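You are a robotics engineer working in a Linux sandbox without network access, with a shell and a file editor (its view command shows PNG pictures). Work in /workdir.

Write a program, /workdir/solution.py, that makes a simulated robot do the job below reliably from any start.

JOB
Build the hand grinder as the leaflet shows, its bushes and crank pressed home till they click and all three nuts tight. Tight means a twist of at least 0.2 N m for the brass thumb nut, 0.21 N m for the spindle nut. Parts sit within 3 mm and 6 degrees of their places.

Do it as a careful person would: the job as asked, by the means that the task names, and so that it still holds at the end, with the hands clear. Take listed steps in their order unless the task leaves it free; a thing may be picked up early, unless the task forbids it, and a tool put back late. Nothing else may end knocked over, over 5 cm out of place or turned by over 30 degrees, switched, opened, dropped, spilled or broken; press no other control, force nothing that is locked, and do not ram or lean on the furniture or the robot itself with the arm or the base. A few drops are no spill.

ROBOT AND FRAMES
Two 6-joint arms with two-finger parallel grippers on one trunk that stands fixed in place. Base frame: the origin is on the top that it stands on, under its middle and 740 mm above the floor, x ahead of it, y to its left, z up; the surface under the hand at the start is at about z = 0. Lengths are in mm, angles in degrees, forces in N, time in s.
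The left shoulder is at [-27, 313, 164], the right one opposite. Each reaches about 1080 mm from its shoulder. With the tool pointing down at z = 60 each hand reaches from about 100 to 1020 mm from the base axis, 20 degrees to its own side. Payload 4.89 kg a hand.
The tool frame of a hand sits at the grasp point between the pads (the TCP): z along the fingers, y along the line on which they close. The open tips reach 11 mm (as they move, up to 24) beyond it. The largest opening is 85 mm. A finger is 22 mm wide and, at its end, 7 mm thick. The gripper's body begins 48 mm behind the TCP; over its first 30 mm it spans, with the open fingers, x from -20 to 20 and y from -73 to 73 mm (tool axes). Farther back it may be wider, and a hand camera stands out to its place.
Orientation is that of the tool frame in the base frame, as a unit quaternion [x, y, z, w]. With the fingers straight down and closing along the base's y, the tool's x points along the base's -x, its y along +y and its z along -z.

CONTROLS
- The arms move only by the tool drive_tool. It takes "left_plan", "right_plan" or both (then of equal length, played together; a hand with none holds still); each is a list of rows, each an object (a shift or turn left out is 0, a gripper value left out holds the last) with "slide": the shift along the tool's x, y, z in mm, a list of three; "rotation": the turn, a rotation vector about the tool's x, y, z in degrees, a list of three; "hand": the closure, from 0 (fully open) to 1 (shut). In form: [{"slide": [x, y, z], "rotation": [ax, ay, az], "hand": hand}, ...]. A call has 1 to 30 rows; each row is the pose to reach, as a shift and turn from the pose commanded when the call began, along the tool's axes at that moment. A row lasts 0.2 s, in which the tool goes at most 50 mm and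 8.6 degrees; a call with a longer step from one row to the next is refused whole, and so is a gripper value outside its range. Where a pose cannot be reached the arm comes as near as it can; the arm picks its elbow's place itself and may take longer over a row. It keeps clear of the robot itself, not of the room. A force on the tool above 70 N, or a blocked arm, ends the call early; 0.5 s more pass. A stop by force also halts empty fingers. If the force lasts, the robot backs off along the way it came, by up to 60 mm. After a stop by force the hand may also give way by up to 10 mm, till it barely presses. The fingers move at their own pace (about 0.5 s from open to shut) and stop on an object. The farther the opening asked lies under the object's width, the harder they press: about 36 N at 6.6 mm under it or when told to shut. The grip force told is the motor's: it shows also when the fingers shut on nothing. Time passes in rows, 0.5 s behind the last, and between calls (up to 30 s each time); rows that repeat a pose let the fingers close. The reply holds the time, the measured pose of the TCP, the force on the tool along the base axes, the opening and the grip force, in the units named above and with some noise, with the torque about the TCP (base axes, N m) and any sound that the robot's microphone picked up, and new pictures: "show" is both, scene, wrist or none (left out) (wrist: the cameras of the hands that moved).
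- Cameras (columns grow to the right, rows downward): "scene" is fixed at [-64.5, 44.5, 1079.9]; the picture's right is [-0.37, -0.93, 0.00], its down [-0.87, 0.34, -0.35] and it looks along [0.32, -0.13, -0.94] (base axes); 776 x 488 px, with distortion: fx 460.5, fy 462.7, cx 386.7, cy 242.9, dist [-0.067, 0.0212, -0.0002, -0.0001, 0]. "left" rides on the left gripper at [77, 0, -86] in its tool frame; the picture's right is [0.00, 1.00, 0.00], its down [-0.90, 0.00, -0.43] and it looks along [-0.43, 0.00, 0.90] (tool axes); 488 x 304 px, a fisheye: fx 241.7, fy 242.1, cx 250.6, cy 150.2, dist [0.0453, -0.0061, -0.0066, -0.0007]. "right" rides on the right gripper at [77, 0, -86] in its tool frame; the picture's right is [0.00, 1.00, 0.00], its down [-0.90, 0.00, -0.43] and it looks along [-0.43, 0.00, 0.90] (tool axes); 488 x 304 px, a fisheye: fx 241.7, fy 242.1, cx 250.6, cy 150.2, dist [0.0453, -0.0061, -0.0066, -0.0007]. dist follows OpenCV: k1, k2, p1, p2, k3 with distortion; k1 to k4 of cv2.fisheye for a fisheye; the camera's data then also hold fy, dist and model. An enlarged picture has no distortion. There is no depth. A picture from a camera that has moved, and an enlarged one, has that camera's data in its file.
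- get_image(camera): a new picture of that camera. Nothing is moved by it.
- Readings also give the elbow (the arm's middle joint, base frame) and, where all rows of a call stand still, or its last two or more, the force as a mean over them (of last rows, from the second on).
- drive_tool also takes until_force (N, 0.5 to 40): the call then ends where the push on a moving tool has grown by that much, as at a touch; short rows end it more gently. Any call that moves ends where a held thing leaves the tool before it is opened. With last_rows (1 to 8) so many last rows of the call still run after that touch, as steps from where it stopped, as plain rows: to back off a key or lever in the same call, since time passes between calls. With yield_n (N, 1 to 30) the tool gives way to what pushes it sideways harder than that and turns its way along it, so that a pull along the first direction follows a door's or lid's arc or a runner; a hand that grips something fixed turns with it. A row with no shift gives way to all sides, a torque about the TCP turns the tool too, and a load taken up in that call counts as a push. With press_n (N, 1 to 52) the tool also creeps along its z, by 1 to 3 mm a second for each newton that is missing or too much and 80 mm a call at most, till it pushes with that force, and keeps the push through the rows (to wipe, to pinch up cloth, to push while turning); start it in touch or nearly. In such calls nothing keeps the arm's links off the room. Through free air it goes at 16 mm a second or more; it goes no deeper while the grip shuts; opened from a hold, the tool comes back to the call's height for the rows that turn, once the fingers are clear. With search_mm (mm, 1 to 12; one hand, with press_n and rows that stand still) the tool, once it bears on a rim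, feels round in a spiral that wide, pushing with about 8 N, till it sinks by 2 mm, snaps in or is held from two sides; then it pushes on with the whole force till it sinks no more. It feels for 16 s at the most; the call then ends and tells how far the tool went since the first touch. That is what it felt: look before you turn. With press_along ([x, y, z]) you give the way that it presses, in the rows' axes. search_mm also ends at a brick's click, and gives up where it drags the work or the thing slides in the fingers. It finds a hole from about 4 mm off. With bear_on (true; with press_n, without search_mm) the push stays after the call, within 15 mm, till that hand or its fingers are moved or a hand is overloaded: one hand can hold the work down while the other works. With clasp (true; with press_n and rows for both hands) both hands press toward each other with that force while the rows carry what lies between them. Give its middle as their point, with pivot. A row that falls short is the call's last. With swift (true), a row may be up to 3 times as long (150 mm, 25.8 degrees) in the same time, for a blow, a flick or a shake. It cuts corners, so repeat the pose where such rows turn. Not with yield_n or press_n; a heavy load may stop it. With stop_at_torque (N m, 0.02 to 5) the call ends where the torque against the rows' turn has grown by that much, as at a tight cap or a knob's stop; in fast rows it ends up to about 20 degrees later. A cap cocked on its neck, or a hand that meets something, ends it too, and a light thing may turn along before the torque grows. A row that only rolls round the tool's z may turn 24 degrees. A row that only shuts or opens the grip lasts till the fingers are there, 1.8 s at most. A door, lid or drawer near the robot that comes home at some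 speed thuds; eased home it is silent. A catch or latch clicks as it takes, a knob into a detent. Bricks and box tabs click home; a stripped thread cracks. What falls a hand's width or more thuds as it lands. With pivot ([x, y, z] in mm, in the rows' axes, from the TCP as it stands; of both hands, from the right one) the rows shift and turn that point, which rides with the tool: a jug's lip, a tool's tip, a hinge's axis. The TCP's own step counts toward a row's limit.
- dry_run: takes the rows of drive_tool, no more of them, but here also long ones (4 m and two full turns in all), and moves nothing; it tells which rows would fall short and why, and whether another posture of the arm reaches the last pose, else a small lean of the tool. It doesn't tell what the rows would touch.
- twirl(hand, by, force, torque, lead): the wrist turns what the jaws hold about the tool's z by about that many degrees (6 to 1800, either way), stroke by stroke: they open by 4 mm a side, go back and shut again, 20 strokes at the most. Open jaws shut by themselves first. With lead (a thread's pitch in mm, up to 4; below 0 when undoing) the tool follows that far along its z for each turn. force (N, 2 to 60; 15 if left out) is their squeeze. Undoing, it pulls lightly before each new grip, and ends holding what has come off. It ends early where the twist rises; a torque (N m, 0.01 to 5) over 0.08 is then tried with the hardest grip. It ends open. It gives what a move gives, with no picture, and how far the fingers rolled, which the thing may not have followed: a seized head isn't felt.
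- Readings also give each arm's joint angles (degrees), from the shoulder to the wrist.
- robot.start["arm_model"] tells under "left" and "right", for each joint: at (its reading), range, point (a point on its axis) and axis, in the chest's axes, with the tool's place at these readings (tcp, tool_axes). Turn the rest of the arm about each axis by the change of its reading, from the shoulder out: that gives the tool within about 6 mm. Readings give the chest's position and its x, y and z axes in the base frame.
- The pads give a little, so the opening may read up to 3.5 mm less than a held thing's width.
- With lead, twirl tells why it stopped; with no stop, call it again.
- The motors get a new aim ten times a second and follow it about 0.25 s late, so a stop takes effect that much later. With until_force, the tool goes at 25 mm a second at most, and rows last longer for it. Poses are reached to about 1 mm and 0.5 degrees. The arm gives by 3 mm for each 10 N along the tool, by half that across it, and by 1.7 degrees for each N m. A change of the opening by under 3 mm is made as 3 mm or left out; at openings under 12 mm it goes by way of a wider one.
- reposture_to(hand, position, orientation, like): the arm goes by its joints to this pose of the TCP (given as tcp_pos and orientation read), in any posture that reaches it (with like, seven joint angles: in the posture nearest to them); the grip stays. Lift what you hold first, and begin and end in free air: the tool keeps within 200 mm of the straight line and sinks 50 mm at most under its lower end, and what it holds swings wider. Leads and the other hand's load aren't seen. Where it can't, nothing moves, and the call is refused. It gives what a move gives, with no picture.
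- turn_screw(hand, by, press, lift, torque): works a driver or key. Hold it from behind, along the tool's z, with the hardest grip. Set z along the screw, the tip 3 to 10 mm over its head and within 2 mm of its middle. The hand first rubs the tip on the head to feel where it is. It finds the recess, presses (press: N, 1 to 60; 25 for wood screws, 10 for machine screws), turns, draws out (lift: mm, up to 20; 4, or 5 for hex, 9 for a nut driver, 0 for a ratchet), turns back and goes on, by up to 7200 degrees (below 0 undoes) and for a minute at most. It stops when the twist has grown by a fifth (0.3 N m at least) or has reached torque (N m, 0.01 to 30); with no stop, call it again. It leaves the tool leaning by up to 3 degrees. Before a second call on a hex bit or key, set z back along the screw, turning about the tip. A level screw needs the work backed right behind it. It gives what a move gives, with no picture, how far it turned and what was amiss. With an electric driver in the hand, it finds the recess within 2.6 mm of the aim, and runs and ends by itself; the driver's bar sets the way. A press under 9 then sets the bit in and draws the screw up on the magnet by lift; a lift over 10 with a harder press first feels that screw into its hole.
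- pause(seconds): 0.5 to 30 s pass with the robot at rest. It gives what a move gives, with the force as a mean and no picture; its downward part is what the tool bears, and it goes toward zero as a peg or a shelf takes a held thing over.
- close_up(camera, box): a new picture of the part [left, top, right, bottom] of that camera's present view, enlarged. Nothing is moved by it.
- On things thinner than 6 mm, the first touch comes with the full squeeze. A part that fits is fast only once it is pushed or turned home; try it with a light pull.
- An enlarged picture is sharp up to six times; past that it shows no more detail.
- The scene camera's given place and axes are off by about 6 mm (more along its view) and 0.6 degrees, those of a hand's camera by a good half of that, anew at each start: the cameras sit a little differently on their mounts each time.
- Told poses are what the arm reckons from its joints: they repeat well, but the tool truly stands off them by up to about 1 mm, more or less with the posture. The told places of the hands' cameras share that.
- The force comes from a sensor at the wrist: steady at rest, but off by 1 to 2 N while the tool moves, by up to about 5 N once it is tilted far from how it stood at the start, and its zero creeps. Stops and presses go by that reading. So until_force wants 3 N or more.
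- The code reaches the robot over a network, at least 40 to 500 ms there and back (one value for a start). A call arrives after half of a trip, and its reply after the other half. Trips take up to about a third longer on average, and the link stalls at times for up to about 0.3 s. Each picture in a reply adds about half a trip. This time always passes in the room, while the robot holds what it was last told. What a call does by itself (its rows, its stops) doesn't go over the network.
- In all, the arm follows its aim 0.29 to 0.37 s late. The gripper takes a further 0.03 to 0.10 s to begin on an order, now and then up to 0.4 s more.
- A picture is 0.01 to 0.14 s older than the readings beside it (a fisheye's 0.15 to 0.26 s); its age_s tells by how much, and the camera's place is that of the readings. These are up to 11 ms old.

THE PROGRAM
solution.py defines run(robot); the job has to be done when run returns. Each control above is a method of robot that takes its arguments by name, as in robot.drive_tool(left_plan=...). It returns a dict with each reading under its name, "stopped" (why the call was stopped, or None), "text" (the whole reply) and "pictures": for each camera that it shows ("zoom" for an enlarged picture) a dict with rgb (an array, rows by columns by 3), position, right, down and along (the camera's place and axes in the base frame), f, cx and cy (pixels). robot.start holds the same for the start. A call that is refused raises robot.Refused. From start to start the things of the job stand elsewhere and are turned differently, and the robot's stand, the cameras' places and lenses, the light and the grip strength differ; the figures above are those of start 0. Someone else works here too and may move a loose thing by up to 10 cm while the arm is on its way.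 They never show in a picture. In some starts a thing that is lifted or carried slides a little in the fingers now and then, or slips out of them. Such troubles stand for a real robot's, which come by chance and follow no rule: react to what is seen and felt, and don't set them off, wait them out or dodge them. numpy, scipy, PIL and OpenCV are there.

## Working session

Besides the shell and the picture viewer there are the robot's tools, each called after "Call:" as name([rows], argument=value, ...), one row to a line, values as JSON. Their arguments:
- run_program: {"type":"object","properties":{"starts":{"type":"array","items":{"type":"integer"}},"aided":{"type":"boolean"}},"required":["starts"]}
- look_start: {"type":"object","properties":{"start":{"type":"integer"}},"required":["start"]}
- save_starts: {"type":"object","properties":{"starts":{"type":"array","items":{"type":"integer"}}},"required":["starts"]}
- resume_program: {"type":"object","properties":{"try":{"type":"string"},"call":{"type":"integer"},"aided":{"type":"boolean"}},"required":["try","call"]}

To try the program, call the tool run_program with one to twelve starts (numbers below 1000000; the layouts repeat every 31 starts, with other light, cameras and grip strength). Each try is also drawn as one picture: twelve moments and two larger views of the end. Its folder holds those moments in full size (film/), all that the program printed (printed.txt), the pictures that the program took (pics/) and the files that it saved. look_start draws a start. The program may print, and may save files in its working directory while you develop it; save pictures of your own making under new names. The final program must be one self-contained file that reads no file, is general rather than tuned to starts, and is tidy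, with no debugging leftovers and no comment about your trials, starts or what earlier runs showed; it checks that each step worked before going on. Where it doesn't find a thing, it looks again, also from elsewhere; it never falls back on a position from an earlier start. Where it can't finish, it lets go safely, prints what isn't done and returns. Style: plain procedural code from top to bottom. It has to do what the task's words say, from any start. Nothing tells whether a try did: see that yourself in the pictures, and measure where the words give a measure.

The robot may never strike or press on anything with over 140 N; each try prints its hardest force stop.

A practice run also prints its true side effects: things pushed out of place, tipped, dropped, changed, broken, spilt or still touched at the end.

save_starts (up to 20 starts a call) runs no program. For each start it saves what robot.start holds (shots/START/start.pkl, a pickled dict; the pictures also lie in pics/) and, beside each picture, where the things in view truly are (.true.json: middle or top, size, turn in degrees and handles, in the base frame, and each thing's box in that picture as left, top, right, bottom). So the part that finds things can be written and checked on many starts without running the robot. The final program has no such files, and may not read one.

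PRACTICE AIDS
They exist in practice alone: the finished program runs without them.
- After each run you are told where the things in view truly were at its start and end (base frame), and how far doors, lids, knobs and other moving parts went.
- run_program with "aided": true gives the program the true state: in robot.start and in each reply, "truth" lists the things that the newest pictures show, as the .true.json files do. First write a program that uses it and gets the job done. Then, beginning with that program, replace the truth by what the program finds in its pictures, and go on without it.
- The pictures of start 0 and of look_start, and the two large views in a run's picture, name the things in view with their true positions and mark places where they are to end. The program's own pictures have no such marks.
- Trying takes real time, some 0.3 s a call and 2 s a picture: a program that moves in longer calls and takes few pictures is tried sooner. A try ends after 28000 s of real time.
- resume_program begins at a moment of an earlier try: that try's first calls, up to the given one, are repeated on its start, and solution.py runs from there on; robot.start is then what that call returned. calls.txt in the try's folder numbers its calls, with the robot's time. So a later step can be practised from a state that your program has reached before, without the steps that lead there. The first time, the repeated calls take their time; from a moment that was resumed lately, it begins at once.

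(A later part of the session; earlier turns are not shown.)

```bash
cd /workdir; ls; ls src dev; wc -l src/* dev/*.py; cat src/10_shapes.py
```

```text
dev
pics
runs
shots
solution.py
src
start0
tmp
dev:
__pycache__
aid.py
ba.py
ba2.py
dims.py
dims_bed.py
ex.py
exp1.py
lib.py
m7.py
mont.py
pic.py
surv.py
wall.py

src:
10_shapes.py
20_arm.py
30_fit.py
40_move.py
50_measure.py
60_grasp.py
  193 src/10_shapes.py
  100 src/20_arm.py
  148 src/30_fit.py
  276 src/40_move.py
   81 src/50_measure.py
   66 src/60_grasp.py
   34 dev/aid.py
   56 dev/ba.py
   20 dev/ba2.py
   45 dev/dims.py
   48 dev/dims_bed.py
   41 dev/ex.py
  107 dev/exp1.py
   31 dev/lib.py
   14 dev/m7.py
   11 dev/mont.py
   29 dev/pic.py
   31 dev/surv.py
   20 dev/wall.py
 1351 total
"""Builds the hand grinder of the leaflet with two arms and their hand cameras.

Lengths are in mm, angles in degrees, poses are 4 x 4 matrices in the base frame.
"""
from functools import lru_cache
from itertools import islice

import cv2
import numpy as np
from scipy.optimize import least_squares
from scipy.spatial.distance import cdist
from scipy.spatial.transform import Rotation

# ------------------------------------------------------------------ poses


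def frame(position=(0, 0, 0), turn=(0, 0, 0)):
    """The pose with this position and rotation vector."""
    pose = np.eye(4)
    pose[:3, :3] = Rotation.from_rotvec(np.array(turn, float), degrees=True).as_matrix()
    pose[:3, 3] = position
    return pose


def apply(pose, points):
    return np.asarray(points) @ pose[:3, :3].T + pose[:3, 3]


def inverse(pose):
    back = np.eye(4)
    back[:3, :3] = pose[:3, :3].T
    back[:3, 3] = -pose[:3, 3] @ pose[:3, :3]
    return back


def turn_of(pose):
    return Rotation.from_matrix(pose[:3, :3]).as_rotvec(degrees=True)


def size(vector):
    return float(np.linalg.norm(vector))


def wrap(angle, period=360.0):
    return (angle + period / 2) % period - period / 2


def heading(vector):
    return float(np.degrees(np.arctan2(vector[1], vector[0])))


def raised(pose, height):
    return frame((0, 0, height)) @ pose


# ------------------------------------------------------------------ shapes
# A shape is a list of upright prisms; those of colour "bore" are holes.


def bar(half_x, half_y, low, high, colour, x=0.0, y=0.0, corner=0.0, teeth=0, phase=0.0):
    return {"at": np.array([x, y]), "half": np.array([half_x, half_y]), "corner": corner,
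            "low": low, "high": high, "colour": colour, "teeth": teeth, "phase": phase}


def rod(radius, low, high, colour, x=0.0, y=0.0):
    return bar(radius, radius, low, high, colour, x, y, radius)


def wheel(teeth, low, high, colour, phase=0.0):
    """A gear wheel of module 2, whose pitch radius equals its number of teeth."""
    return bar(teeth, teeth, low, high, colour, 0.0, 0.0, teeth, teeth, phase)


SHAPES = {
    "bed": [bar(109.8, 50.8, 0, 14, "green", y=-9, corner=12), bar(35.3, 9.1, 13.9, 14, "pale", -40, -47),
            bar(11, 8.5, 14, 61.5, "green", 46, -44), bar(7.4, 5, 14, 60.7, "bore", 46, -44)]
    + [rod(13.9, 14, 29, "green", x) for x in (-46, 0, 46)]
    + [rod(8.1, 14, 28.5, "bore", x) for x in (-46, 0, 46)]
    + [rod(4, 14, 95.5, "grey", x) for x in (-92, 92)],
    "bush": [rod(7.6, 0, 14.4, "orange"), rod(11.3, 14.4, 22, "orange"), rod(5.25, 0, 21.3, "bore")],
    "pinion": [rod(4.9, 0, 17, "grey"), wheel(14, 17, 29.5, "grey"), rod(9.9, 29.5, 49.6, "grey"),
               rod(7, 49.6, 62, "grey"), rod(3.9, 62, 110, "grey"), rod(3.2, 110, 111, "grey")],
    "double gear": [rod(4.9, 0, 17, "grey"), wheel(32, 17, 28, "grey"), wheel(14, 28, 42, "grey"),
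                    rod(9.9, 42, 49.6, "grey"), rod(7, 49.6, 66.5, "grey"), rod(5.4, 66.5, 68, "grey")],
    "drive gear": [rod(4.9, 0, 17, "grey"), rod(9.9, 17, 31, "grey"), wheel(32, 31, 41, "yellow"),
                   rod(9.9, 41, 49.6, "grey"), rod(7, 49.6, 77, "grey"), rod(5, 77, 91, "grey"),
                   rod(3.8, 91, 92, "grey")],
    "pillar": [rod(8.95, 0, 56, "grey"), rod(4.4, 0, 55.2, "bore")],
    "bridge": [bar(107, 16, 0, 9.8, "green")] + [rod(7.5, 0, 9.8, "bore", x) for x in (-46, 0, 46)]
    + [rod(4.6, 0, 9.8, "bore", x) for x in (-92, 92)],
    "flange": [rod(16.95, 0.5, 7.1, "grey"), rod(16, 0, 8, "grey"), rod(4.4, 0, 7.4, "bore")],
    "thumb nut": [rod(9, 0, 3.4, "yellow"), rod(13.2, 3.4, 14, "yellow"), rod(4.4, 0, 13.3, "bore")],
    "stone": [rod(28, 0.5, 15.6, "pink"), rod(19, 0, 16.1, "pale"), rod(4.4, 0, 15.3, "bore")],
    "tool rest": [bar(6.9, 4.4, 0, 75.2, "grey"), bar(19.8, 11.8, 75.2, 83.8, "grey")],
    "crank": [rod(11, 0, 20.8, "red"), bar(18, 6.8, 14.7, 20.5, "red", 27.7), rod(7, 20.5, 56, "wood", 40),
              rod(9, 32, 50, "wood", 40)],
    "spindle nut": [rod(10, 0, 3.4, "grey"), rod(15.2, 3.4, 15, "grey"), rod(4.4, 0, 14.3, "bore")],
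}
TOOTH = np.array([(-2.3, 1.85), (-1.2, 1.58), (-0.1, 1.35), (0.8, 0.9)])  # radial place, half width
TOOTH_TIP, TOOTH_ROOT = 1.7, -2.9


def solids(shape):
    return [prism for prism in shape if prism["colour"] != "bore"]


def flat_distance(prism, xy):
    """Signed distance of points from a prism's cross-section."""
    q = np.abs(xy - prism["at"]) - prism["half"] + prism["corner"]
    outside = np.hypot(np.maximum(q[..., 0], 0), np.maximum(q[..., 1], 0))
    return outside + np.minimum(np.maximum(q[..., 0], q[..., 1]), 0) - prism["corner"]


def distance(shape, points):
    """Signed distance of points (in the shape's frame) from the shape."""
    nearest = np.full(len(points), np.inf)
    for prism in solids(shape):
        across = flat_distance(prism, points[:, :2]) - (TOOTH_TIP if prism["teeth"] else 0)
        along = np.maximum(prism["low"] - points[:, 2], points[:, 2] - prism["high"])
        outside = np.hypot(np.maximum(across, 0), np.maximum(along, 0))
        nearest = np.minimum(nearest, outside + np.minimum(np.maximum(across, along), 0))
    return nearest


def outline(prism, step):
    """Points round a prism's cross-section, about a step apart, and their tangents."""
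    points, tangents = [np.zeros((0, 2))], [np.zeros((0, 2))]
    core = prism["half"] - prism["corner"]
    if prism["corner"]:
        count = 4 * int(np.clip(prism["corner"] * 1.57 / step, 3, 20))
        angle = (np.arange(count) + 0.5) * 2 * np.pi / count
        out = np.c_[np.cos(angle), np.sin(angle)]
        points.append(np.sign(out) * core + prism["corner"] * out)
        tangents.append(np.c_[-out[:, 1], out[:, 0]])
    for k in (0, 1):
        if core[k] > 0:
            count = int(np.clip(2 * core[k] / step, 2, 40))
            for side in (-1, 1):
                line = np.full((count, 2), side * prism["half"][1 - k], float)
                line[:, k] = ((np.arange(count) + 0.5) / count * 2 - 1) * core[k]
                points.append(line)
                tangents.append(np.tile(np.eye(2)[k], (count, 1)))
    return np.vstack(points) + prism["at"], np.vstack(tangents)


def tooth_outline(prism):
    """Points on the flanks, tips and roots of a wheel's teeth, and their tangents."""
    teeth = prism["teeth"]
    flank = teeth + TOOTH[:, 0] + 1j * TOOTH[:, 1]
    slope = np.gradient(flank) / np.abs(np.gradient(flank))
    gap = np.exp(1j * np.pi / teeth)
    points = np.r_[flank[:3], flank[:3].conj(), teeth + TOOTH_TIP, (teeth + TOOTH_ROOT) * gap]
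    tangents = np.r_[slope[:3], slope[:3].conj(), 1j, 1j * gap]
    turns = np.exp(1j * (np.radians(prism["phase"]) + np.arange(teeth) * 2 * np.pi / teeth))[:, None]
    points, tangents = (turns * points).ravel(), (turns * tangents).ravel()
    return np.c_[points.real, points.imag] + prism["at"], np.c_[tangents.real, tangents.imag]


def at_height(xy, z):
    return np.c_[xy, np.full(len(xy), float(z))]


def skin(shape, step):
    """Points all over a shape's surface."""
    points = []
    for prism in solids(shape):
        ring = outline(prism, step)[0]
        for z in np.linspace(prism["low"], prism["high"], 2 + int((prism["high"] - prism["low"]) / step)):
            points.append(at_height(ring, z))
        for share in np.arange(0.1, 0.9, step / prism["half"].min()):
            inner = prism["at"] + (ring[::2] - prism["at"]) * share
            points += [at_height(inner, prism["low"]), at_height(inner, prism["high"])]
    return np.vstack(points)


def hidden(shape, points, eye):
    """Which points (in the shape's frame) the shape hides from the eye."""
    rays = eye - points
    rays[np.abs(rays) < 1e-9] = 1e-9
    covered = np.zeros(len(points), bool)
    for prism in solids(shape):
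        a = (np.r_[prism["at"] - prism["half"], prism["low"] + 0.1] - points) / rays
        b = (np.r_[prism["at"] + prism["half"], prism["high"] - 0.1] - points) / rays
        enter = np.maximum(np.minimum(a, b).max(1), 0)
        leave = np.minimum(np.maximum(a, b).min(1), 1)
        near = np.flatnonzero((leave > enter) & ~covered)
        if len(near):
            steps = enter[near, None] + (leave - enter)[near, None] * np.linspace(0, 1, 7)
            inside = flat_distance(prism, points[near, None, :2] + steps[..., None] * rays[near, None, :2])
            covered[near] = inside.min(1) < -0.2
    return covered
```

```bash
cd /workdir; cat src/20_arm.py src/30_fit.py
```

```text
# ------------------------------------------------------------------ the hand and the arm

CAMERA_MOUNT = np.array([[0, -0.9026, -0.4305, 77], [1, 0, 0, 0], [0, -0.4305, 0.9026, -86], [0, 0, 0, 1.0]])
WRIST_SHAPE = [rod(38.5, -200, -98, "grey"), bar(13, 18, -124, -82, "grey", -43),
               bar(19, 15, -118, -83, "grey", 81), bar(15, 8, -128, -104, "grey", 52)]


def tip_reach(gap):
    """How far the finger tips stand beyond the tool point at this opening."""
    return np.sqrt(57.5 ** 2 - (gap / 2 - 5.7) ** 2) - 33.0


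def hand_shape(gap):
    """The palm, fingers and links of a hand, in the tool frame."""
    tip, inner = tip_reach(gap), gap / 2
    shape = [bar(19, 20, -62, -48, "grey"), bar(19, 42, -100, -62, "grey")]
    for side in (-1, 1):
        shape += [bar(11, 3.5, tip - 37.5, tip, "grey", y=side * (inner + 3.5)),
                  bar(8, 3, tip - 40, tip - 6, "grey", y=side * (inner + 9.5)),
                  bar(14, 9.5, tip - 44, tip - 37.5, "grey", y=side * (inner + 10.5))]
        for k in range(5):
            inside = inner + 1 + (6 - inner) * k / 4.5
            outside = inner + 33 + (38 - inner) * min(k / 3.5, 1) * (inner < 38)
            low, high = np.array([k + 1, k]) / 5 * (-50 - tip) + tip - 44
            shape.append(bar(15.5 if k == 0 else 19.5, (outside - inside) / 2, low, high, "grey",
                             y=side * (outside + inside) / 2))
    return shape


SIDE = {"left": 1, "right": -1}
OTHER = {"left": "right", "right": "left"}
UP = np.array([0.0, 0.0, 1.0])
SHOULDER, UPPER_ARM, FOREARM, WRIST_ASIDE, WRIST_AHEAD, TOOL_LENGTH = 164.0, 425.0, 392.0, 134.0, 100.0, 242.0


def foot(hand):
    return np.array([60.0, 420.0 * SIDE[hand], 0.0])


def pointing_down(position, yaw, pitch=0.0):
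    """A tool pose whose camera looks toward yaw; a pitch of 25.5 makes it look straight down."""
    return frame(position, (0, 0, yaw)) @ frame(turn=(0, 180 + pitch, 0))


def arm_axes(hand, swing):
    c, s = np.cos(np.radians(swing)), np.sin(np.radians(swing))
    return np.array([c, s, 0.0]), SIDE[hand] * np.array([s, -c, 0.0])


def posture(hand, tool):
    """The arm's swing, its wrist's reach and height, and the wrist's nod, lean and roll."""
    along = tool[:3, 2]
    wrist = tool[:3, 3] - TOOL_LENGTH * along - foot(hand)
    reach = np.sqrt(max(wrist[0] ** 2 + wrist[1] ** 2 - WRIST_ASIDE ** 2, 1.0))
    swing = wrap(heading(wrist) + SIDE[hand] * heading((reach, WRIST_ASIDE)))
    ahead, aside = arm_axes(hand, swing)
    nod = np.arctan2(-along @ ahead, -along[2])
    back = np.sin(nod) * UP - np.cos(nod) * ahead
    roll = heading((tool[:3, 0] @ back, -SIDE[hand] * np.cross(back, tool[:3, 0]) @ along))
    return np.array([swing, reach, wrist[2], np.degrees(nod), np.degrees(np.arcsin(along @ aside)), roll])


def tool_of(hand, stance):
    """The tool pose of a posture."""
    ahead, aside = arm_axes(hand, stance[0])
    nod, lean, roll = np.radians(stance[3:])
    back = np.sin(nod) * UP - np.cos(nod) * ahead
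    along = -np.cos(lean) * (np.sin(nod) * ahead + np.cos(nod) * UP) + np.sin(lean) * aside
    across = np.cos(roll) * back - SIDE[hand] * np.sin(roll) * np.cross(along, back)
    tool = np.eye(4)
    tool[:3, :3] = np.c_[across, np.cross(along, across), along]
    tool[:3, 3] = foot(hand) + stance[1] * ahead + WRIST_ASIDE * aside + stance[2] * UP + TOOL_LENGTH * along
    return tool


def joints(stance):
    """The angles of shoulder, elbow and first wrist joint in a posture, and the arm's stretch."""
    nod = np.radians(stance[3])
    out, up = stance[1] - WRIST_AHEAD * np.cos(nod), stance[2] - SHOULDER + WRIST_AHEAD * np.sin(nod)
    bend = np.arccos(np.clip((out ** 2 + up ** 2 - UPPER_ARM ** 2 - FOREARM ** 2) / (2 * UPPER_ARM * FOREARM), -1, 1))
    lift = np.arctan2(out, up) - np.arctan2(FOREARM * np.sin(bend), UPPER_ARM + FOREARM * np.cos(bend))
    return np.degrees(lift), np.degrees(bend), np.degrees(lift + bend - nod), np.hypot(out, up)


def links(hand, stance):
    """The arm as a chain of balls: rows of x, y, z, radius."""
    ahead, aside = arm_axes(hand, stance[0])
    lift, bend = np.radians(joints(stance)[:2])
    shoulder = foot(hand) + SHOULDER * UP
    elbow = shoulder + UPPER_ARM * (np.sin(lift) * ahead + np.cos(lift) * UP)
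    fore = elbow + FOREARM * (np.sin(lift + bend) * ahead + np.cos(lift + bend) * UP)
    tool = tool_of(hand, stance)
    wrist = tool[:3, 3] - TOOL_LENGTH * tool[:3, 2]
    pieces = [(foot(hand), shoulder, 62, 4), (shoulder, shoulder + 165 * aside, 60, 6),
              (shoulder + 138 * aside, elbow + 138 * aside, 56, 9), (elbow + 165 * aside, elbow, 60, 4),
              (elbow, fore, 44, 10), (fore - 20 * aside, fore + WRIST_ASIDE * aside, 42, 5),
              (fore + WRIST_ASIDE * aside, wrist, 42, 3), (wrist - 25 * tool[:3, 2], wrist + 60 * tool[:3, 2], 42, 3)]
    return np.vstack([np.c_[np.linspace(a, b, count), np.full(count, radius)] for a, b, radius, count in pieces])


# ------------------------------------------------------------------ fitting shapes to pictures
# A view is an undistorted picture with its camera's pose and the hand that is in it.


def project(view, points):
    local = apply(inverse(view["pose"]), points)
    return local[:, :2] / np.maximum(local[:, 2:], 1.0) * view["f"] + view["centre"]


def on_level(view, pixels, z):
    """Where the rays through these pixels meet the level plane at height z."""
    rays = np.c_[(np.atleast_2d(pixels) - view["centre"]) / view["f"], np.ones(len(np.atleast_2d(pixels)))]
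    rays = rays @ view["pose"][:3, :3].T
    eye = view["pose"][:3, 3]
    return eye + rays * ((z - eye[2]) / np.minimum(rays[:, 2], -0.05))[:, None]


def in_sight(view, points, blockers):
    """Which points lie inside the picture and behind none of the (shape, pose) blockers."""
    pixels = project(view, points)
    seen = np.all((pixels > 4) & (pixels < np.array(view["smooth"].shape[1::-1]) - 5), axis=1)
    for shape, pose in list(blockers) + view["blockers"]:
        back = inverse(pose)
        seen[seen] = ~hidden(shape, apply(back, points[seen]), apply(back, view["pose"][:3, 3]))
    return seen


def edges(view, shape, pose, others=()):
    """The points of a shape's edges that the view shows, and their tangents, in the shape's frame."""
    eye = apply(inverse(pose), view["pose"][:3, 3])
    step = 3.0 * size(eye) / view["f"]
    points, tangents, probes = [], [], []
    for prism in shape:
        ring, along = tooth_outline(prism) if prism["teeth"] else outline(prism, step)
        facing = prism["high"] if eye[2] > prism["high"] else prism["low"]
        for z in (facing,) if prism["teeth"] or prism["colour"] == "bore" else (prism["low"], prism["high"]):
            points.append(at_height(ring, z))
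            tangents.append(at_height(along, 0))
            probes.append(points[-1] + (0, 0, (0.9 if z == prism["high"] else -0.9) * (prism["colour"] == "bore")))
        if prism["teeth"] or prism["colour"] == "bore":
            continue
        to_eye = eye[:2] - prism["at"]
        if prism["corner"] == 0:
            feet = prism["half"] * np.array([(1, 1), (1, -1), (-1, 1), (-1, -1)])
        elif prism["corner"] == prism["half"].max() < size(to_eye):
            angle = np.arctan2(to_eye[1], to_eye[0]) + np.arccos(prism["corner"] / size(to_eye)) * np.array([-1, 1])
            feet = prism["corner"] * np.c_[np.cos(angle), np.sin(angle)]
        else:
            continue
        count = int(min(40, (prism["high"] - prism["low"]) * size(to_eye) / size(eye) / step))
        for z in prism["low"] + (np.arange(count) + 0.5) / max(count, 1) * (prism["high"] - prism["low"]):
            points.append(at_height(feet + prism["at"], z))
            tangents.append(np.tile([0.0, 0.0, 1.0], (len(feet), 1)))
            probes.append(points[-1])
    seen = in_sight(view, apply(pose, np.vstack(probes)), [(shape, pose)] + list(others))
    return np.vstack(points)[seen], np.vstack(tangents)[seen]


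def pixels_and_normals(view, points, tangents):
    pixels = project(view, points)
    along = project(view, points + 0.2 * tangents) - pixels
    along /= np.maximum(np.hypot(along[:, 0], along[:, 1]), 1e-9)[:, None]
    return pixels, np.c_[-along[:, 1], along[:, 0]]


def sample(image, pixels):
    pixels = pixels.astype(np.float32)
    return cv2.remap(image, pixels[..., 0], pixels[..., 1], cv2.INTER_LINEAR, borderMode=cv2.BORDER_REPLICATE)


def contrast(view, pixels, normals, reach):
    """How sharply the colour changes across each edge point, at offsets of -reach..reach pixels."""
    offsets = np.arange(-reach - 0.5, reach + 1.0)
    profile = sample(view["smooth"], pixels[:, None] + offsets[None, :, None] * normals[:, None])
    return np.linalg.norm(np.diff(profile, axis=1), axis=2) / (profile.mean((1, 2))[:, None] + 30)


def nearest_edges(view, pixels, normals, spread):
    """For each edge point the offset of the likeliest edge in the picture, and the trust in it."""
    reach = int(2.5 * spread) + 2
    slope = contrast(view, pixels, normals, reach)
    before, middle, after = slope[:, :-2], slope[:, 1:-1], slope[:, 2:]
    offset = np.arange(1 - reach, reach) + 0.5 * (after - before) / np.maximum(2 * middle - before - after, 1e-6)
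    offset = np.clip(offset, -reach, reach)
    trust = middle ** 2 / (middle ** 2 + view["faint"] ** 2) * np.exp(-0.5 * (offset / spread) ** 2)
    trust[(middle < before) | (middle < after)] = 0
    best = (np.arange(len(pixels)), trust.argmax(1))
    return offset[best], trust[best]


def support(view, shape, pose, others=()):
    """The share of the shape's visible edges that the picture bears out."""
    points, tangents = edges(view, shape, pose, others)
    if len(points) < 12:
        return 0.0
    pixels, normals = pixels_and_normals(view, apply(pose, points), tangents @ pose[:3, :3].T)
    spread = np.hypot(1.0, 0.3 * view["f"] / size(pose[:3, 3] - view["pose"][:3, 3]))
    return float(nearest_edges(view, pixels, normals, spread)[1].mean())


def slide_to_edges(view, shape, pose, axes, reach, others=()):
    """Tries all shifts of up to reach along two axes and gives the pose whose edges agree best."""
    points, tangents = edges(view, shape, pose, others)
    if len(points) < 12:
        return pose
    keep = slice(None, None, 1 + len(points) // 400)
    points, tangents = apply(pose, points[keep]), tangents[keep] @ pose[:3, :3].T
    pixels, normals = pixels_and_normals(view, points, tangents)
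    rates = np.array([((project(view, points + axis) - pixels) * normals).sum(1) for axis in axes])
    span = int(reach * np.hypot(*rates).max()) + 2
    slope = contrast(view, pixels, normals, span)
    slope = slope ** 2 / (slope ** 2 + 4 * view["faint"] ** 2)
    steps = np.linspace(-reach, reach, 2 * min(span, 40) + 1)
    shifts = np.array([(a, b) for a in steps for b in steps if np.hypot(a, b) <= reach])
    columns = np.clip(np.rint(shifts @ rates).astype(int) + span, 0, 2 * span)
    return frame(shifts[slope[np.arange(len(points)), columns].mean(1).argmax()] @ np.array(axes)) @ pose


def fit(views, shape, pose, give, axes=None, others=(), spreads=(3, 2, 1.5, 1, 1)):
    """Draws a shape onto the edges in the views; give is its freedom along and about the axes."""
    axes = np.eye(3) if axes is None else axes
    middle = np.mean([np.r_[p["at"], (p["low"] + p["high"]) / 2] for p in shape], axis=0)
    moved = np.zeros(6)
    for round_, spread in enumerate(spreads):
        if round_ % 3 == 0:
            shown = [(view, *edges(view, shape, pose, others)) for view in views]
        centre = apply(pose, middle)
        normal_matrix = np.diag(1.0 / np.maximum(give, 1e-4) ** 2)
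        pull = -normal_matrix @ moved
        for view, points, tangents in shown:
            if len(points) < 6:
                continue
            points = apply(pose, points)
            pixels, normals = pixels_and_normals(view, points, tangents @ pose[:3, :3].T)
            offset, trust = nearest_edges(view, pixels, normals, spread)
            rate = np.array([((project(view, points + 0.1 * axis) - pixels) * normals).sum(1) * 10
                             for axis in axes.T]).T
            rate = np.c_[rate, np.cross((points - centre) @ axes, rate) * np.pi / 180]
            error = np.hypot(0.8, 0.15 * view["f"] / size(centre - view["pose"][:3, 3]))
            trust *= 25 / (trust.sum() + 40) / error ** 2
            normal_matrix += rate.T @ (rate * trust[:, None])
            pull += rate.T @ (offset * trust)
        change = np.linalg.solve(normal_matrix, pull)
        moved += change
        pose = frame(centre + axes @ change[:3], axes @ change[3:]) @ frame(-centre) @ pose
    return pose
```

```bash
cd /workdir; cat src/40_move.py
```

```text
# ------------------------------------------------------------------ keeping clear
# A thing is a dict with a name, a shape and a pose. A load is a thing and its pose in the tool frame.

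ARMS = {}
THINGS = []
MAST = {"name": "mast", "pose": np.eye(4),
        "shape": [rod(46, 0, 60, "grey", -5), bar(100, 28, 60, 120, "grey", -50), bar(70, 34, 120, 900, "grey", -85)]}
AMPLE = 30.0


class Trouble(Exception):
    """A step can't be done."""


@lru_cache(maxsize=None)
def hand_skin(gap):
    return np.vstack([skin(hand_shape(gap)[2:], 5), skin(hand_shape(gap)[:2] + WRIST_SHAPE, 11)])


@lru_cache(maxsize=None)
def part_skin(name):
    return skin(SHAPES[name], 5)


def bulk(thing):
    """The middle and the radius of a ball round a thing."""
    if "ball" not in thing:
        low = np.min([np.r_[p["at"] - p["half"], p["low"]] for p in thing["shape"]], axis=0)
        high = np.max([np.r_[p["at"] + p["half"], p["high"]] for p in thing["shape"]], axis=0)
        thing["ball"] = (low + high) / 2, size(high - low) / 2
    return apply(thing["pose"], thing["ball"][0]), thing["ball"][1]


def room_at(points, radii, things):
    """The least distance between balls and things, up to AMPLE."""
    least, radii = AMPLE, np.broadcast_to(radii, len(points))
    low, high = points.min(0) - radii.max() - AMPLE, points.max(0) + radii.max() + AMPLE
    for thing in things:
        middle, radius = bulk(thing)
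        if size(np.clip(middle, low, high) - middle) < radius:
            near = ((points - middle) ** 2).sum(1) < (radius + radii + least) ** 2
            if near.any():
                local = apply(inverse(thing["pose"]), points[near])
                least = min(least, (distance(thing["shape"], local) - radii[near]).min())
    return least


def standing(*but):
    """The things that no hand holds, without these."""
    left_out = list(but) + [arm["load"][0] for arm in ARMS.values() if arm["load"]]
    return [thing for thing in THINGS if not any(thing is other for other in left_out)]


def hand_points(tool, gap, load=None):
    points = hand_skin(round(gap))
    return apply(tool, np.vstack([points, apply(load[1], part_skin(load[0]["name"]))]) if load else points)


def arm_balls(hand, tool):
    """An arm with its hand as balls."""
    round_hand = np.c_[apply(tool, [(0, 0, -10), (0, 0, -90), (60, 0, -100), (0, 0, -150)]), [60, 75, 45, 45]]
    return np.vstack([links(hand, posture(hand, tool)), round_hand])


def arm_room(hand, tool, other=None):
    """How far an arm keeps from its limits, itself, the other arm and the things; below 0 it can't go there."""
    stance = posture(hand, tool)
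    lift, bend, tip, stretch = joints(stance)
    spare = min(160 - abs(stance[0]), 90 + lift, 105 - lift, 157.5 - bend, tip + 60, 265 - tip,
                65 - abs(stance[4]), 168 - abs(stance[5]))
    least = min(stance[1] - 110, 2 * (808 - stretch), 3 * spare)
    if least < 0:
        return least
    balls, points = links(hand, stance), apply(tool, hand_skin(60)[::12])
    mine = np.vstack([balls, np.c_[points, np.zeros(len(points))]])
    others = arm_balls(OTHER[hand], ARMS[OTHER[hand]]["aim"] if other is None else other)
    return min(least, (cdist(points, balls[:23, :3]) - balls[:23, 3]).min() - 12,
               (cdist(mine[:, :3], others[:, :3]) - others[:, 3] - mine[:, 3:]).min() - 20,
               room_at(mine[4:, :3], mine[4:, 3], [MAST]), (balls[10:, 2] - balls[10:, 3]).min() - 15,
               room_at(balls[4:, :3], balls[4:, 3], standing()) - 3)


# ------------------------------------------------------------------ moving
# An arm's "aim" is the pose last commanded and its "tool" the pose last measured.


def take_readings(reply):
    for hand, arm in ARMS.items():
        if hand + "_tcp_pos" in reply:
            turn = Rotation.from_quat(reply[hand + "_orientation"]).as_rotvec(degrees=True)
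            arm.update(tool=frame(reply[hand + "_tcp_pos"], turn), gap=reply[hand + "_finger_gap"],
                       force=np.array(reply[hand + "_wrist_force"]), torque=np.array(reply[hand + "_ft_torque"]))
            if arm["load"]:
                arm["load"][0]["pose"] = arm["tool"] @ arm["load"][1]
    return reply


def rows_to(hand, poses):
    steps = [inverse(ARMS[hand]["aim"]) @ pose for pose in poses]
    return [{"slide": step[:3, 3].tolist(), "rotation": turn_of(step).tolist()} for step in steps]


def drive(robot, hand, rows, **options):
    """Plays rows and keeps track of the aim, which is drawn toward the measured pose."""
    arm = ARMS[hand]
    reply = take_readings(robot.drive_tool(**{hand + "_plan": rows}, **options))
    slide = rows[-1].get("slide", (0, 0, 0))
    aim = arm["aim"] @ frame(slide, rows[-1].get("rotation", (0, 0, 0)))
    shift, turn = arm["tool"][:3, 3] - aim[:3, 3], turn_of(arm["tool"] @ inverse(aim))
    trust = 0.2 if size(slide[:2]) > 10 else 0.0
    arm["aim"] = frame(turn=turn * np.where(np.abs(turn) > 0.6, 1, trust)) @ aim
    arm["aim"][:3, 3] = aim[:3, 3] + shift * np.where(np.abs(shift) > 1.1, 1, trust)
    return reply


def apart(a, b):
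    """The distance and the angle between two poses."""
    cosine = (np.trace(a[:3, :3].T @ b[:3, :3]) - 1) / 2
    return size(b[:3, 3] - a[:3, 3]), float(np.degrees(np.arccos(np.clip(cosine, -1, 1))))


def line(start, goal, step=40.0):
    """Poses on the straight way to a goal."""
    far, angle = apart(start, goal)
    count = max(1, int(np.ceil(max(far / step, angle / 7.5))))
    move = inverse(start) @ goal
    return [start @ frame(move[:3, 3] * k / count, turn_of(move) * k / count) for k in range(1, count + 1)]


def sweep(hand, start, goal):
    """Poses on the way that changes the arm's posture evenly."""
    first, last = posture(hand, start), posture(hand, goal)
    shares = np.linspace(0, 1, 13)
    poses = [tool_of(hand, first + (last - first) * share) for share in shares]
    rows = np.cumsum([0] + [max(np.divide(apart(a, b), (42, 7.5))) + 1e-6 for a, b in zip(poses, poses[1:])])
    shares = np.interp(np.linspace(0, rows[-1], int(rows[-1]) + 2)[1:], rows, shares)
    return [tool_of(hand, first + (last - first) * share) for share in shares]


def route(hand, start, goal, gap, load=None):
    """The lowest clear way that rises, sweeps and sinks to the goal, or None."""
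    things = standing(*(load or ())[:1])
    lows = [hand_points(tool, gap, load)[:, 2].min() for tool in (start, goal)]
    ends = [min(room_at(hand_points(tool, gap, load), 0, things), 12) - 1.5 for tool in (start, goal)]
    limits = [min(arm_room(hand, tool), 0) - 1 for tool in (start, goal)]
    for height in (45, 85, 125, 160, 220, 300, 380):
        up, over = raised(start, max(height - lows[0], 0)), raised(goal, max(height - lows[1], 0))
        for detour in (0, 120):
            stance = (posture(hand, up) + posture(hand, over)) / 2 + (0, detour, 0, 0, 0, 0)
            middle = tool_of(hand, stance)
            legs = [(line(start, up), ends[0], limits[0]),
                    (sweep(hand, up, middle) + sweep(hand, middle, over), min(ends) if height > 300 else 10, min(limits)),
                    (line(over, goal), ends[1], limits[1])]
            if all(room_at(hand_points(tool, gap, load), 0, things) >= margin and arm_room(hand, tool) >= limit
                   and hand_points(tool, gap, load)[:, 2].min() > min(*lows, 25) - 1
                   for poses, margin, limit in (legs[1], legs[0], legs[2]) for tool in poses):
                poses = [tool for leg in legs for tool in leg[0]]
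                return [b for a, b in zip([start] + poses, poses) if sum(apart(a, b)) > 0.01] or [goal]
    return None


def reachable(robot, hand, poses):
    """Asks the robot whether the arm can follow these poses."""
    poses = poses[::-1][::1 + len(poses) // 30][::-1]
    try:
        return "fall short" not in robot.dry_run(**{hand + "_plan": rows_to(hand, poses)})["text"]
    except robot.Refused:
        return True


def follow(robot, hand, poses, **options):
    """Moves through the poses and comes to rest; gives the reason if the robot stopped short."""
    while poses:
        rows = rows_to(hand, poses[:22])
        poses = poses[22:]
        stopped = drive(robot, hand, rows + rows[-1:] * (not poses), **options)["stopped"]
        if stopped or poses and apart(ARMS[hand]["aim"], poses[0])[0] > 49.5:
            return stopped or "fell short"
    return None


def go_straight(robot, hand, goal, step=40.0, **options):
    return follow(robot, hand, line(ARMS[hand]["aim"], goal, step), **options)


def travel(robot, hand, goal):
    """Goes to the goal by a clear way; tells whether the tool got there."""
    arm = ARMS[hand]
    poses = route(hand, arm["aim"], goal, arm["gap"], arm["load"])
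    if poses is None or not reachable(robot, hand, poses) or follow(robot, hand, poses):
        return False
    if 1.2 < max(apart(arm["tool"], goal)) < 25:
        go_straight(robot, hand, goal)
    return max(apart(arm["tool"], goal)) < 3


def set_gap(robot, hand, gap, rows=2):
    return drive(robot, hand, [{"hand": float(np.clip(1 - gap / 85.4, 0, 1))}] * rows)


def parking(hand, spots):
    """Resting poses for an arm while the other works at these spots, the best first."""
    columns = np.vstack([np.linspace((*spot[:2], 100), (*spot[:2], 450), 5) for spot in spots])
    columns = np.vstack([columns, (columns + foot(OTHER[hand])) / 2 + (0, 0, 350)])
    tools = [tool_of(hand, np.array([SIDE[hand] * swing, reach, 610, 0, 0, 0]))
             for swing, reach in ((-35, 280), (-10, 280), (15, 280), (45, 360), (80, 420), (115, 420))]
    if hand_points(ARMS[hand]["aim"], 85)[:, 2].min() > 150:
        tools.append(ARMS[hand]["aim"])

    def merit(tool):
        balls = arm_balls(hand, tool)
        return min((cdist(columns, balls[:, :3]) - balls[:, 3]).min(), 190) - effort(hand, tool) / 2

    return sorted((tool for tool in tools if arm_room(hand, tool) > 0), key=merit, reverse=True) or [ARMS[hand]["aim"]]


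def make_way(robot, hand, spots):
    """Gets the other arm out of the way of this hand's work at these spots."""
    other = OTHER[hand]
    for tool in parking(other, spots):
        if max(apart(tool, ARMS[other]["aim"])) < 5 or travel(robot, other, tool):
            return


# ------------------------------------------------------------------ looking


def look(robot, hand, spot=None, radius=0.0):
    """An enlarged picture of a ball round a spot, or of all before the fingers."""
    arm = ARMS[hand]
    lens, pose = arm["lens"], arm["tool"] @ arm["mount"]
    middle, half = np.array([lens["cx"], 152.0]), 152.0
    if spot is not None:
        ray = apply(inverse(pose), spot)
        off_axis = np.arctan2(size(ray[:2]), ray[2])
        middle = (lens["cx"], lens["cy"]) + lens["f"] * off_axis * ray[:2] / max(size(ray[:2]), 1e-6)
        half = np.clip(lens["f"] * np.arctan2(radius, size(ray)), 41, 152)
    middle = np.clip(middle, half, np.array(lens["rgb"].shape[1::-1]) - half)
    box = [int(round(edge)) for edge in (*(middle - half), *(middle + half))]
    picture = robot.close_up(camera=hand, box=box)["pictures"]["zoom"]
    return {"rgb": picture["rgb"], "smooth": cv2.GaussianBlur(picture["rgb"].astype(np.float32), (0, 0), 0.8),
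            "pose": pose, "f": picture["f"], "centre": np.array([picture["cx"], picture["cy"]]), "faint": 0.035,
            "hand": hand, "tool": arm["tool"], "blockers": [(hand_shape(arm["gap"]), arm["tool"])]}


def viewpoint(spot, far, yaw, slant, above=0.0):
    """The tool pose whose camera sees a spot from so far, slanted from the vertical, so many degrees above its axis."""
    tool = pointing_down((0, 0, 0), yaw, 25.5 + above - slant)
    camera = tool @ CAMERA_MOUNT
    ray = camera[:3, :3] @ (0, -np.sin(np.radians(above)), np.cos(np.radians(above)))
    return frame(np.asarray(spot) - far * ray - camera[:3, 3]) @ tool


def effort(hand, tool):
    """About how many rows it takes the arm to get to a pose."""
    change = posture(hand, tool) - posture(hand, ARMS[hand]["aim"])
    return size(change / (5, 45, 45, 8, 8, 8))


def go_to_one(robot, hand, tools):
    """Goes to the first of these poses that has room and can be reached."""
    arm = ARMS[hand]
    clear = (tool for tool in tools if arm_room(hand, tool) > 8 and hand_points(tool, arm["gap"])[:, 2].min() > 15
             and room_at(hand_points(tool, arm["gap"], arm["load"]), 0, standing()) > 12)
    return any(travel(robot, hand, tool) for tool in islice(clear, 6))


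def wake(robot):
    """Starts afresh from what the robot tells at the start."""
    THINGS.clear()
    for hand in SIDE:
        ARMS[hand] = {"mount": CAMERA_MOUNT, "lens": robot.start["pictures"][hand], "load": None}
    take_readings(robot.start)
    for arm in ARMS.values():
        arm["aim"] = arm["tool"]
```

```bash
cd /workdir; cat src/50_measure.py src/60_grasp.py
```

```text
# ------------------------------------------------------------------ measuring


def new_thing(name, pose, shape=None):
    return {"name": name, "pose": pose, "shape": [dict(prism) for prism in shape or SHAPES[name]], "built": False}


def neighbours(thing):
    """The shapes and poses of the things that may hide this one."""
    middle, radius = bulk(thing)
    return [(other["shape"], other["pose"]) for other in THINGS if other is not thing and other["name"] in SHAPES
            and size(bulk(other)[0] - middle) < radius + bulk(other)[1] + 40]


def read_teeth(views, thing, others):
    """Turns each wheel of a thing so that its teeth lie on those in the views."""
    for prism in thing["shape"]:
        if not prism["teeth"]:
            continue
        turns = np.linspace(0, 360 / prism["teeth"], 36, endpoint=False)
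        scores = np.zeros(len(turns))
        ring, along = (at_height(xy, z) for xy, z in zip(tooth_outline(prism), (prism["high"], 0)))
        for view in views:
            seen = in_sight(view, apply(thing["pose"], ring), [(thing["shape"], thing["pose"])] + others)
            for k, turn in enumerate(turns if seen.sum() > 20 else ()):
                pose = thing["pose"] @ frame((*prism["at"], 0), (0, 0, turn)) @ frame((*-prism["at"], 0))
                pixels, normals = pixels_and_normals(view, apply(pose, ring[seen]), along[seen] @ pose[:3, :3].T)
                slope = contrast(view, pixels, normals, 1).mean(1)
                scores[k] += (slope / (slope + 2 * view["faint"])).sum()
        prism["phase"] += turns[(2 * scores + np.roll(scores, 1) + np.roll(scores, -1)).argmax()]


def measure(views, thing, reach, give):
    """Puts a thing where the views show it, at most reach away; gives how well they bear it out."""
    others, shape = neighbours(thing), thing["shape"]
    if reach:
        thing["pose"] = slide_to_edges(views[0], shape, thing["pose"], np.eye(3)[:2], reach, others)
    for _ in range(2 if any(prism["teeth"] for prism in shape) else 1):
        read_teeth(views, thing, others)
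        thing["pose"] = fit(views, shape, thing["pose"], np.array(give), others=others)
    return min(support(view, shape, thing["pose"], others) for view in views)


def calibrate(robot, hand, thing):
    """Finds how the camera sits on a hand, from views of one thing from all round."""
    arm, views = ARMS[hand], []
    middle, radius = bulk(thing)
    middle = middle * (1, 1, 0.4)
    swing = posture(hand, pointing_down(middle, 0))[0]
    turns = (-135, -80, -25, 30, 85, 140)
    if posture(hand, arm["tool"])[5] * SIDE[hand] > 0:
        turns = turns[::-1]
    for turn, above in zip(turns, (22, 4, 22, 4, 22, 4)):
        tools = [viewpoint(middle, far, swing + turn + more, 25.5 + above - pitch, above)
                 for pitch in (0, 15, -15, 30) for far in (140 + radius, 220 + radius) for more in (0, -20, 20)]
        if go_to_one(robot, hand, tools):
            views.append(look(robot, hand, middle, radius))
    matches, others, shape = [], neighbours(thing), thing["shape"]
    for view in views:
        pose = slide_to_edges(view, shape, thing["pose"], np.eye(3)[:2], 14, others)
        pose = fit([view], shape, pose, np.array([5, 5, 5, 1, 1, 3]), others=others, spreads=(5, 4, 3, 3, 2, 1.5, 1, 1))
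        if support(view, shape, pose, others) > 0.3:
            points, tangents = edges(view, shape, pose, others)
            pixels, normals = pixels_and_normals(view, apply(pose, points), tangents @ pose[:3, :3].T)
            offset, trust = nearest_edges(view, pixels, normals, 1.0)
            matches.append((view, points, pixels + offset[:, None] * normals, normals * np.sqrt(trust)[:, None]))
    if len(matches) < 3:
        return False

    def misfit(x):
        pose, mount = thing["pose"] @ frame(x[6:9], x[9:]), CAMERA_MOUNT @ frame(x[:3], x[3:6])
        errors = [((project({**view, "pose": view["tool"] @ mount}, apply(pose, points)) - pixels) * normals).sum(1)
                  for view, points, pixels, normals in matches]
        return np.concatenate(errors + [x / (1, 1, 1, 0.2, 0.2, 0.2, 9, 9, 0.2, 0.1, 0.1, 9)])

    best = least_squares(misfit, np.zeros(12), loss="soft_l1")
    arm["mount"] = CAMERA_MOUNT @ frame(best.x[:3], best.x[3:6])
    thing["pose"] = thing["pose"] @ frame(best.x[6:9], best.x[9:])
    arm["cal"] = best, views, matches
    return float(np.median(np.abs(best.fun))) < 1.0

# ------------------------------------------------------------------ taking parts
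# A grip is the height of the finger tips on a part, the part's width there, and a cost.

GRIPS = {
    "bush": [(14.8, 22.8, 0)],
    "pinion": [(63, 8, 0), (31, 20, 5)],
    "double gear": [(50, 14, 0)],
    "drive gear": [(51, 14, 0)],
    "pillar": [(30, 18, 0), (18, 18, 5)],
    "bridge": [(1.2, 32, 0)],
    "flange": [(1.2, 34, 0)],
    "thumb nut": [(4, 26.6, 0)],
    "stone": [(4, 56, 0)],
    "tool rest": [(72, 40, 0)],
    "crank": [(6, 22, 0)],
    "spindle nut": [(3, 30.6, 0)],
}
GRIP_YAWS = {"bridge": (0, 180), "tool rest": (90, 270), "crank": (0, 180)}


def grip_pose(low, width, yaw, pitch):
    """The tool's pose in a part's frame, with the lowest corner of the fingers at this height."""
    slope = abs(np.sin(np.radians(pitch)))
    inside = min(11.0, 2.5 / max(slope, 1e-6))
    return (pointing_down((0, 0, low + inside * slope), yaw, pitch)
            @ frame((np.sign(pitch) * (inside - 11), 0, -tip_reach(width))))


def stance_cost(hand, tool, gap, things, other=None):
    """How bad a pose is for the hand; infinite where it has no room."""
    free = arm_room(hand, tool, other)
    if free < 0:
        return np.inf
    points = hand_points(tool, gap)
    room = room_at(points, 0, things)
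    if room < 0.3 or points[:, 2].min() < 0.5:
        return np.inf
    return 150 / (room + 2) + 150 / (free + 8) + abs(posture(hand, tool)[5]) / 40


def best_of(hand, tools, gap, things, other):
    """The cost and the number of the best of some poses."""
    return min([(stance_cost(hand, tool, gap, things, other), k) for k, tool in enumerate(tools)] + [(np.inf, 0)])


def plan_move(part, seats):
    """The best hand and grip to take a part with, and the seat to bring it to; None if there is none."""
    name, plans = part["name"], []
    spots = [part["pose"][:3, 3], seats[0][:3, 3]]
    alone = [new_thing(name, np.eye(4))]
    for hand in SIDE:
        other = parking(OTHER[hand], spots)[0]
        for pitch in (0, 12, -12, 25, -25, 38, -38, 50, -50, 62, -62):
            for low, width, cost in GRIPS[name]:
                cost += 1.5 * abs(pitch) + size(spots[0] - foot(hand)) / 60
                grips = [grip_pose(low, width, yaw, pitch) for yaw in GRIP_YAWS.get(name, range(0, 360, 15))]
                if any(cost > plan["cost"] for plan in plans) or room_at(hand_points(grips[0], width + 2), 0, alone) < 0.4:
                    continue
                grips = [grip for grip in grips if abs((part["pose"] @ grip)[2, 1]) < 0.12]
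                taking, k = best_of(hand, [part["pose"] @ grip for grip in grips], width + 12, standing(part), other)
                if taking < np.inf:
                    giving, n = best_of(hand, [seat @ grips[k] for seat in seats], width + 6, standing(part), other)
                    plans.append({"cost": cost + taking + giving, "hand": hand, "grip": grips[k], "width": width, "seat": n})
    plans = [plan for plan in plans if plan["cost"] < np.inf]
    return min(plans, key=lambda plan: plan["cost"]) if plans else None
```

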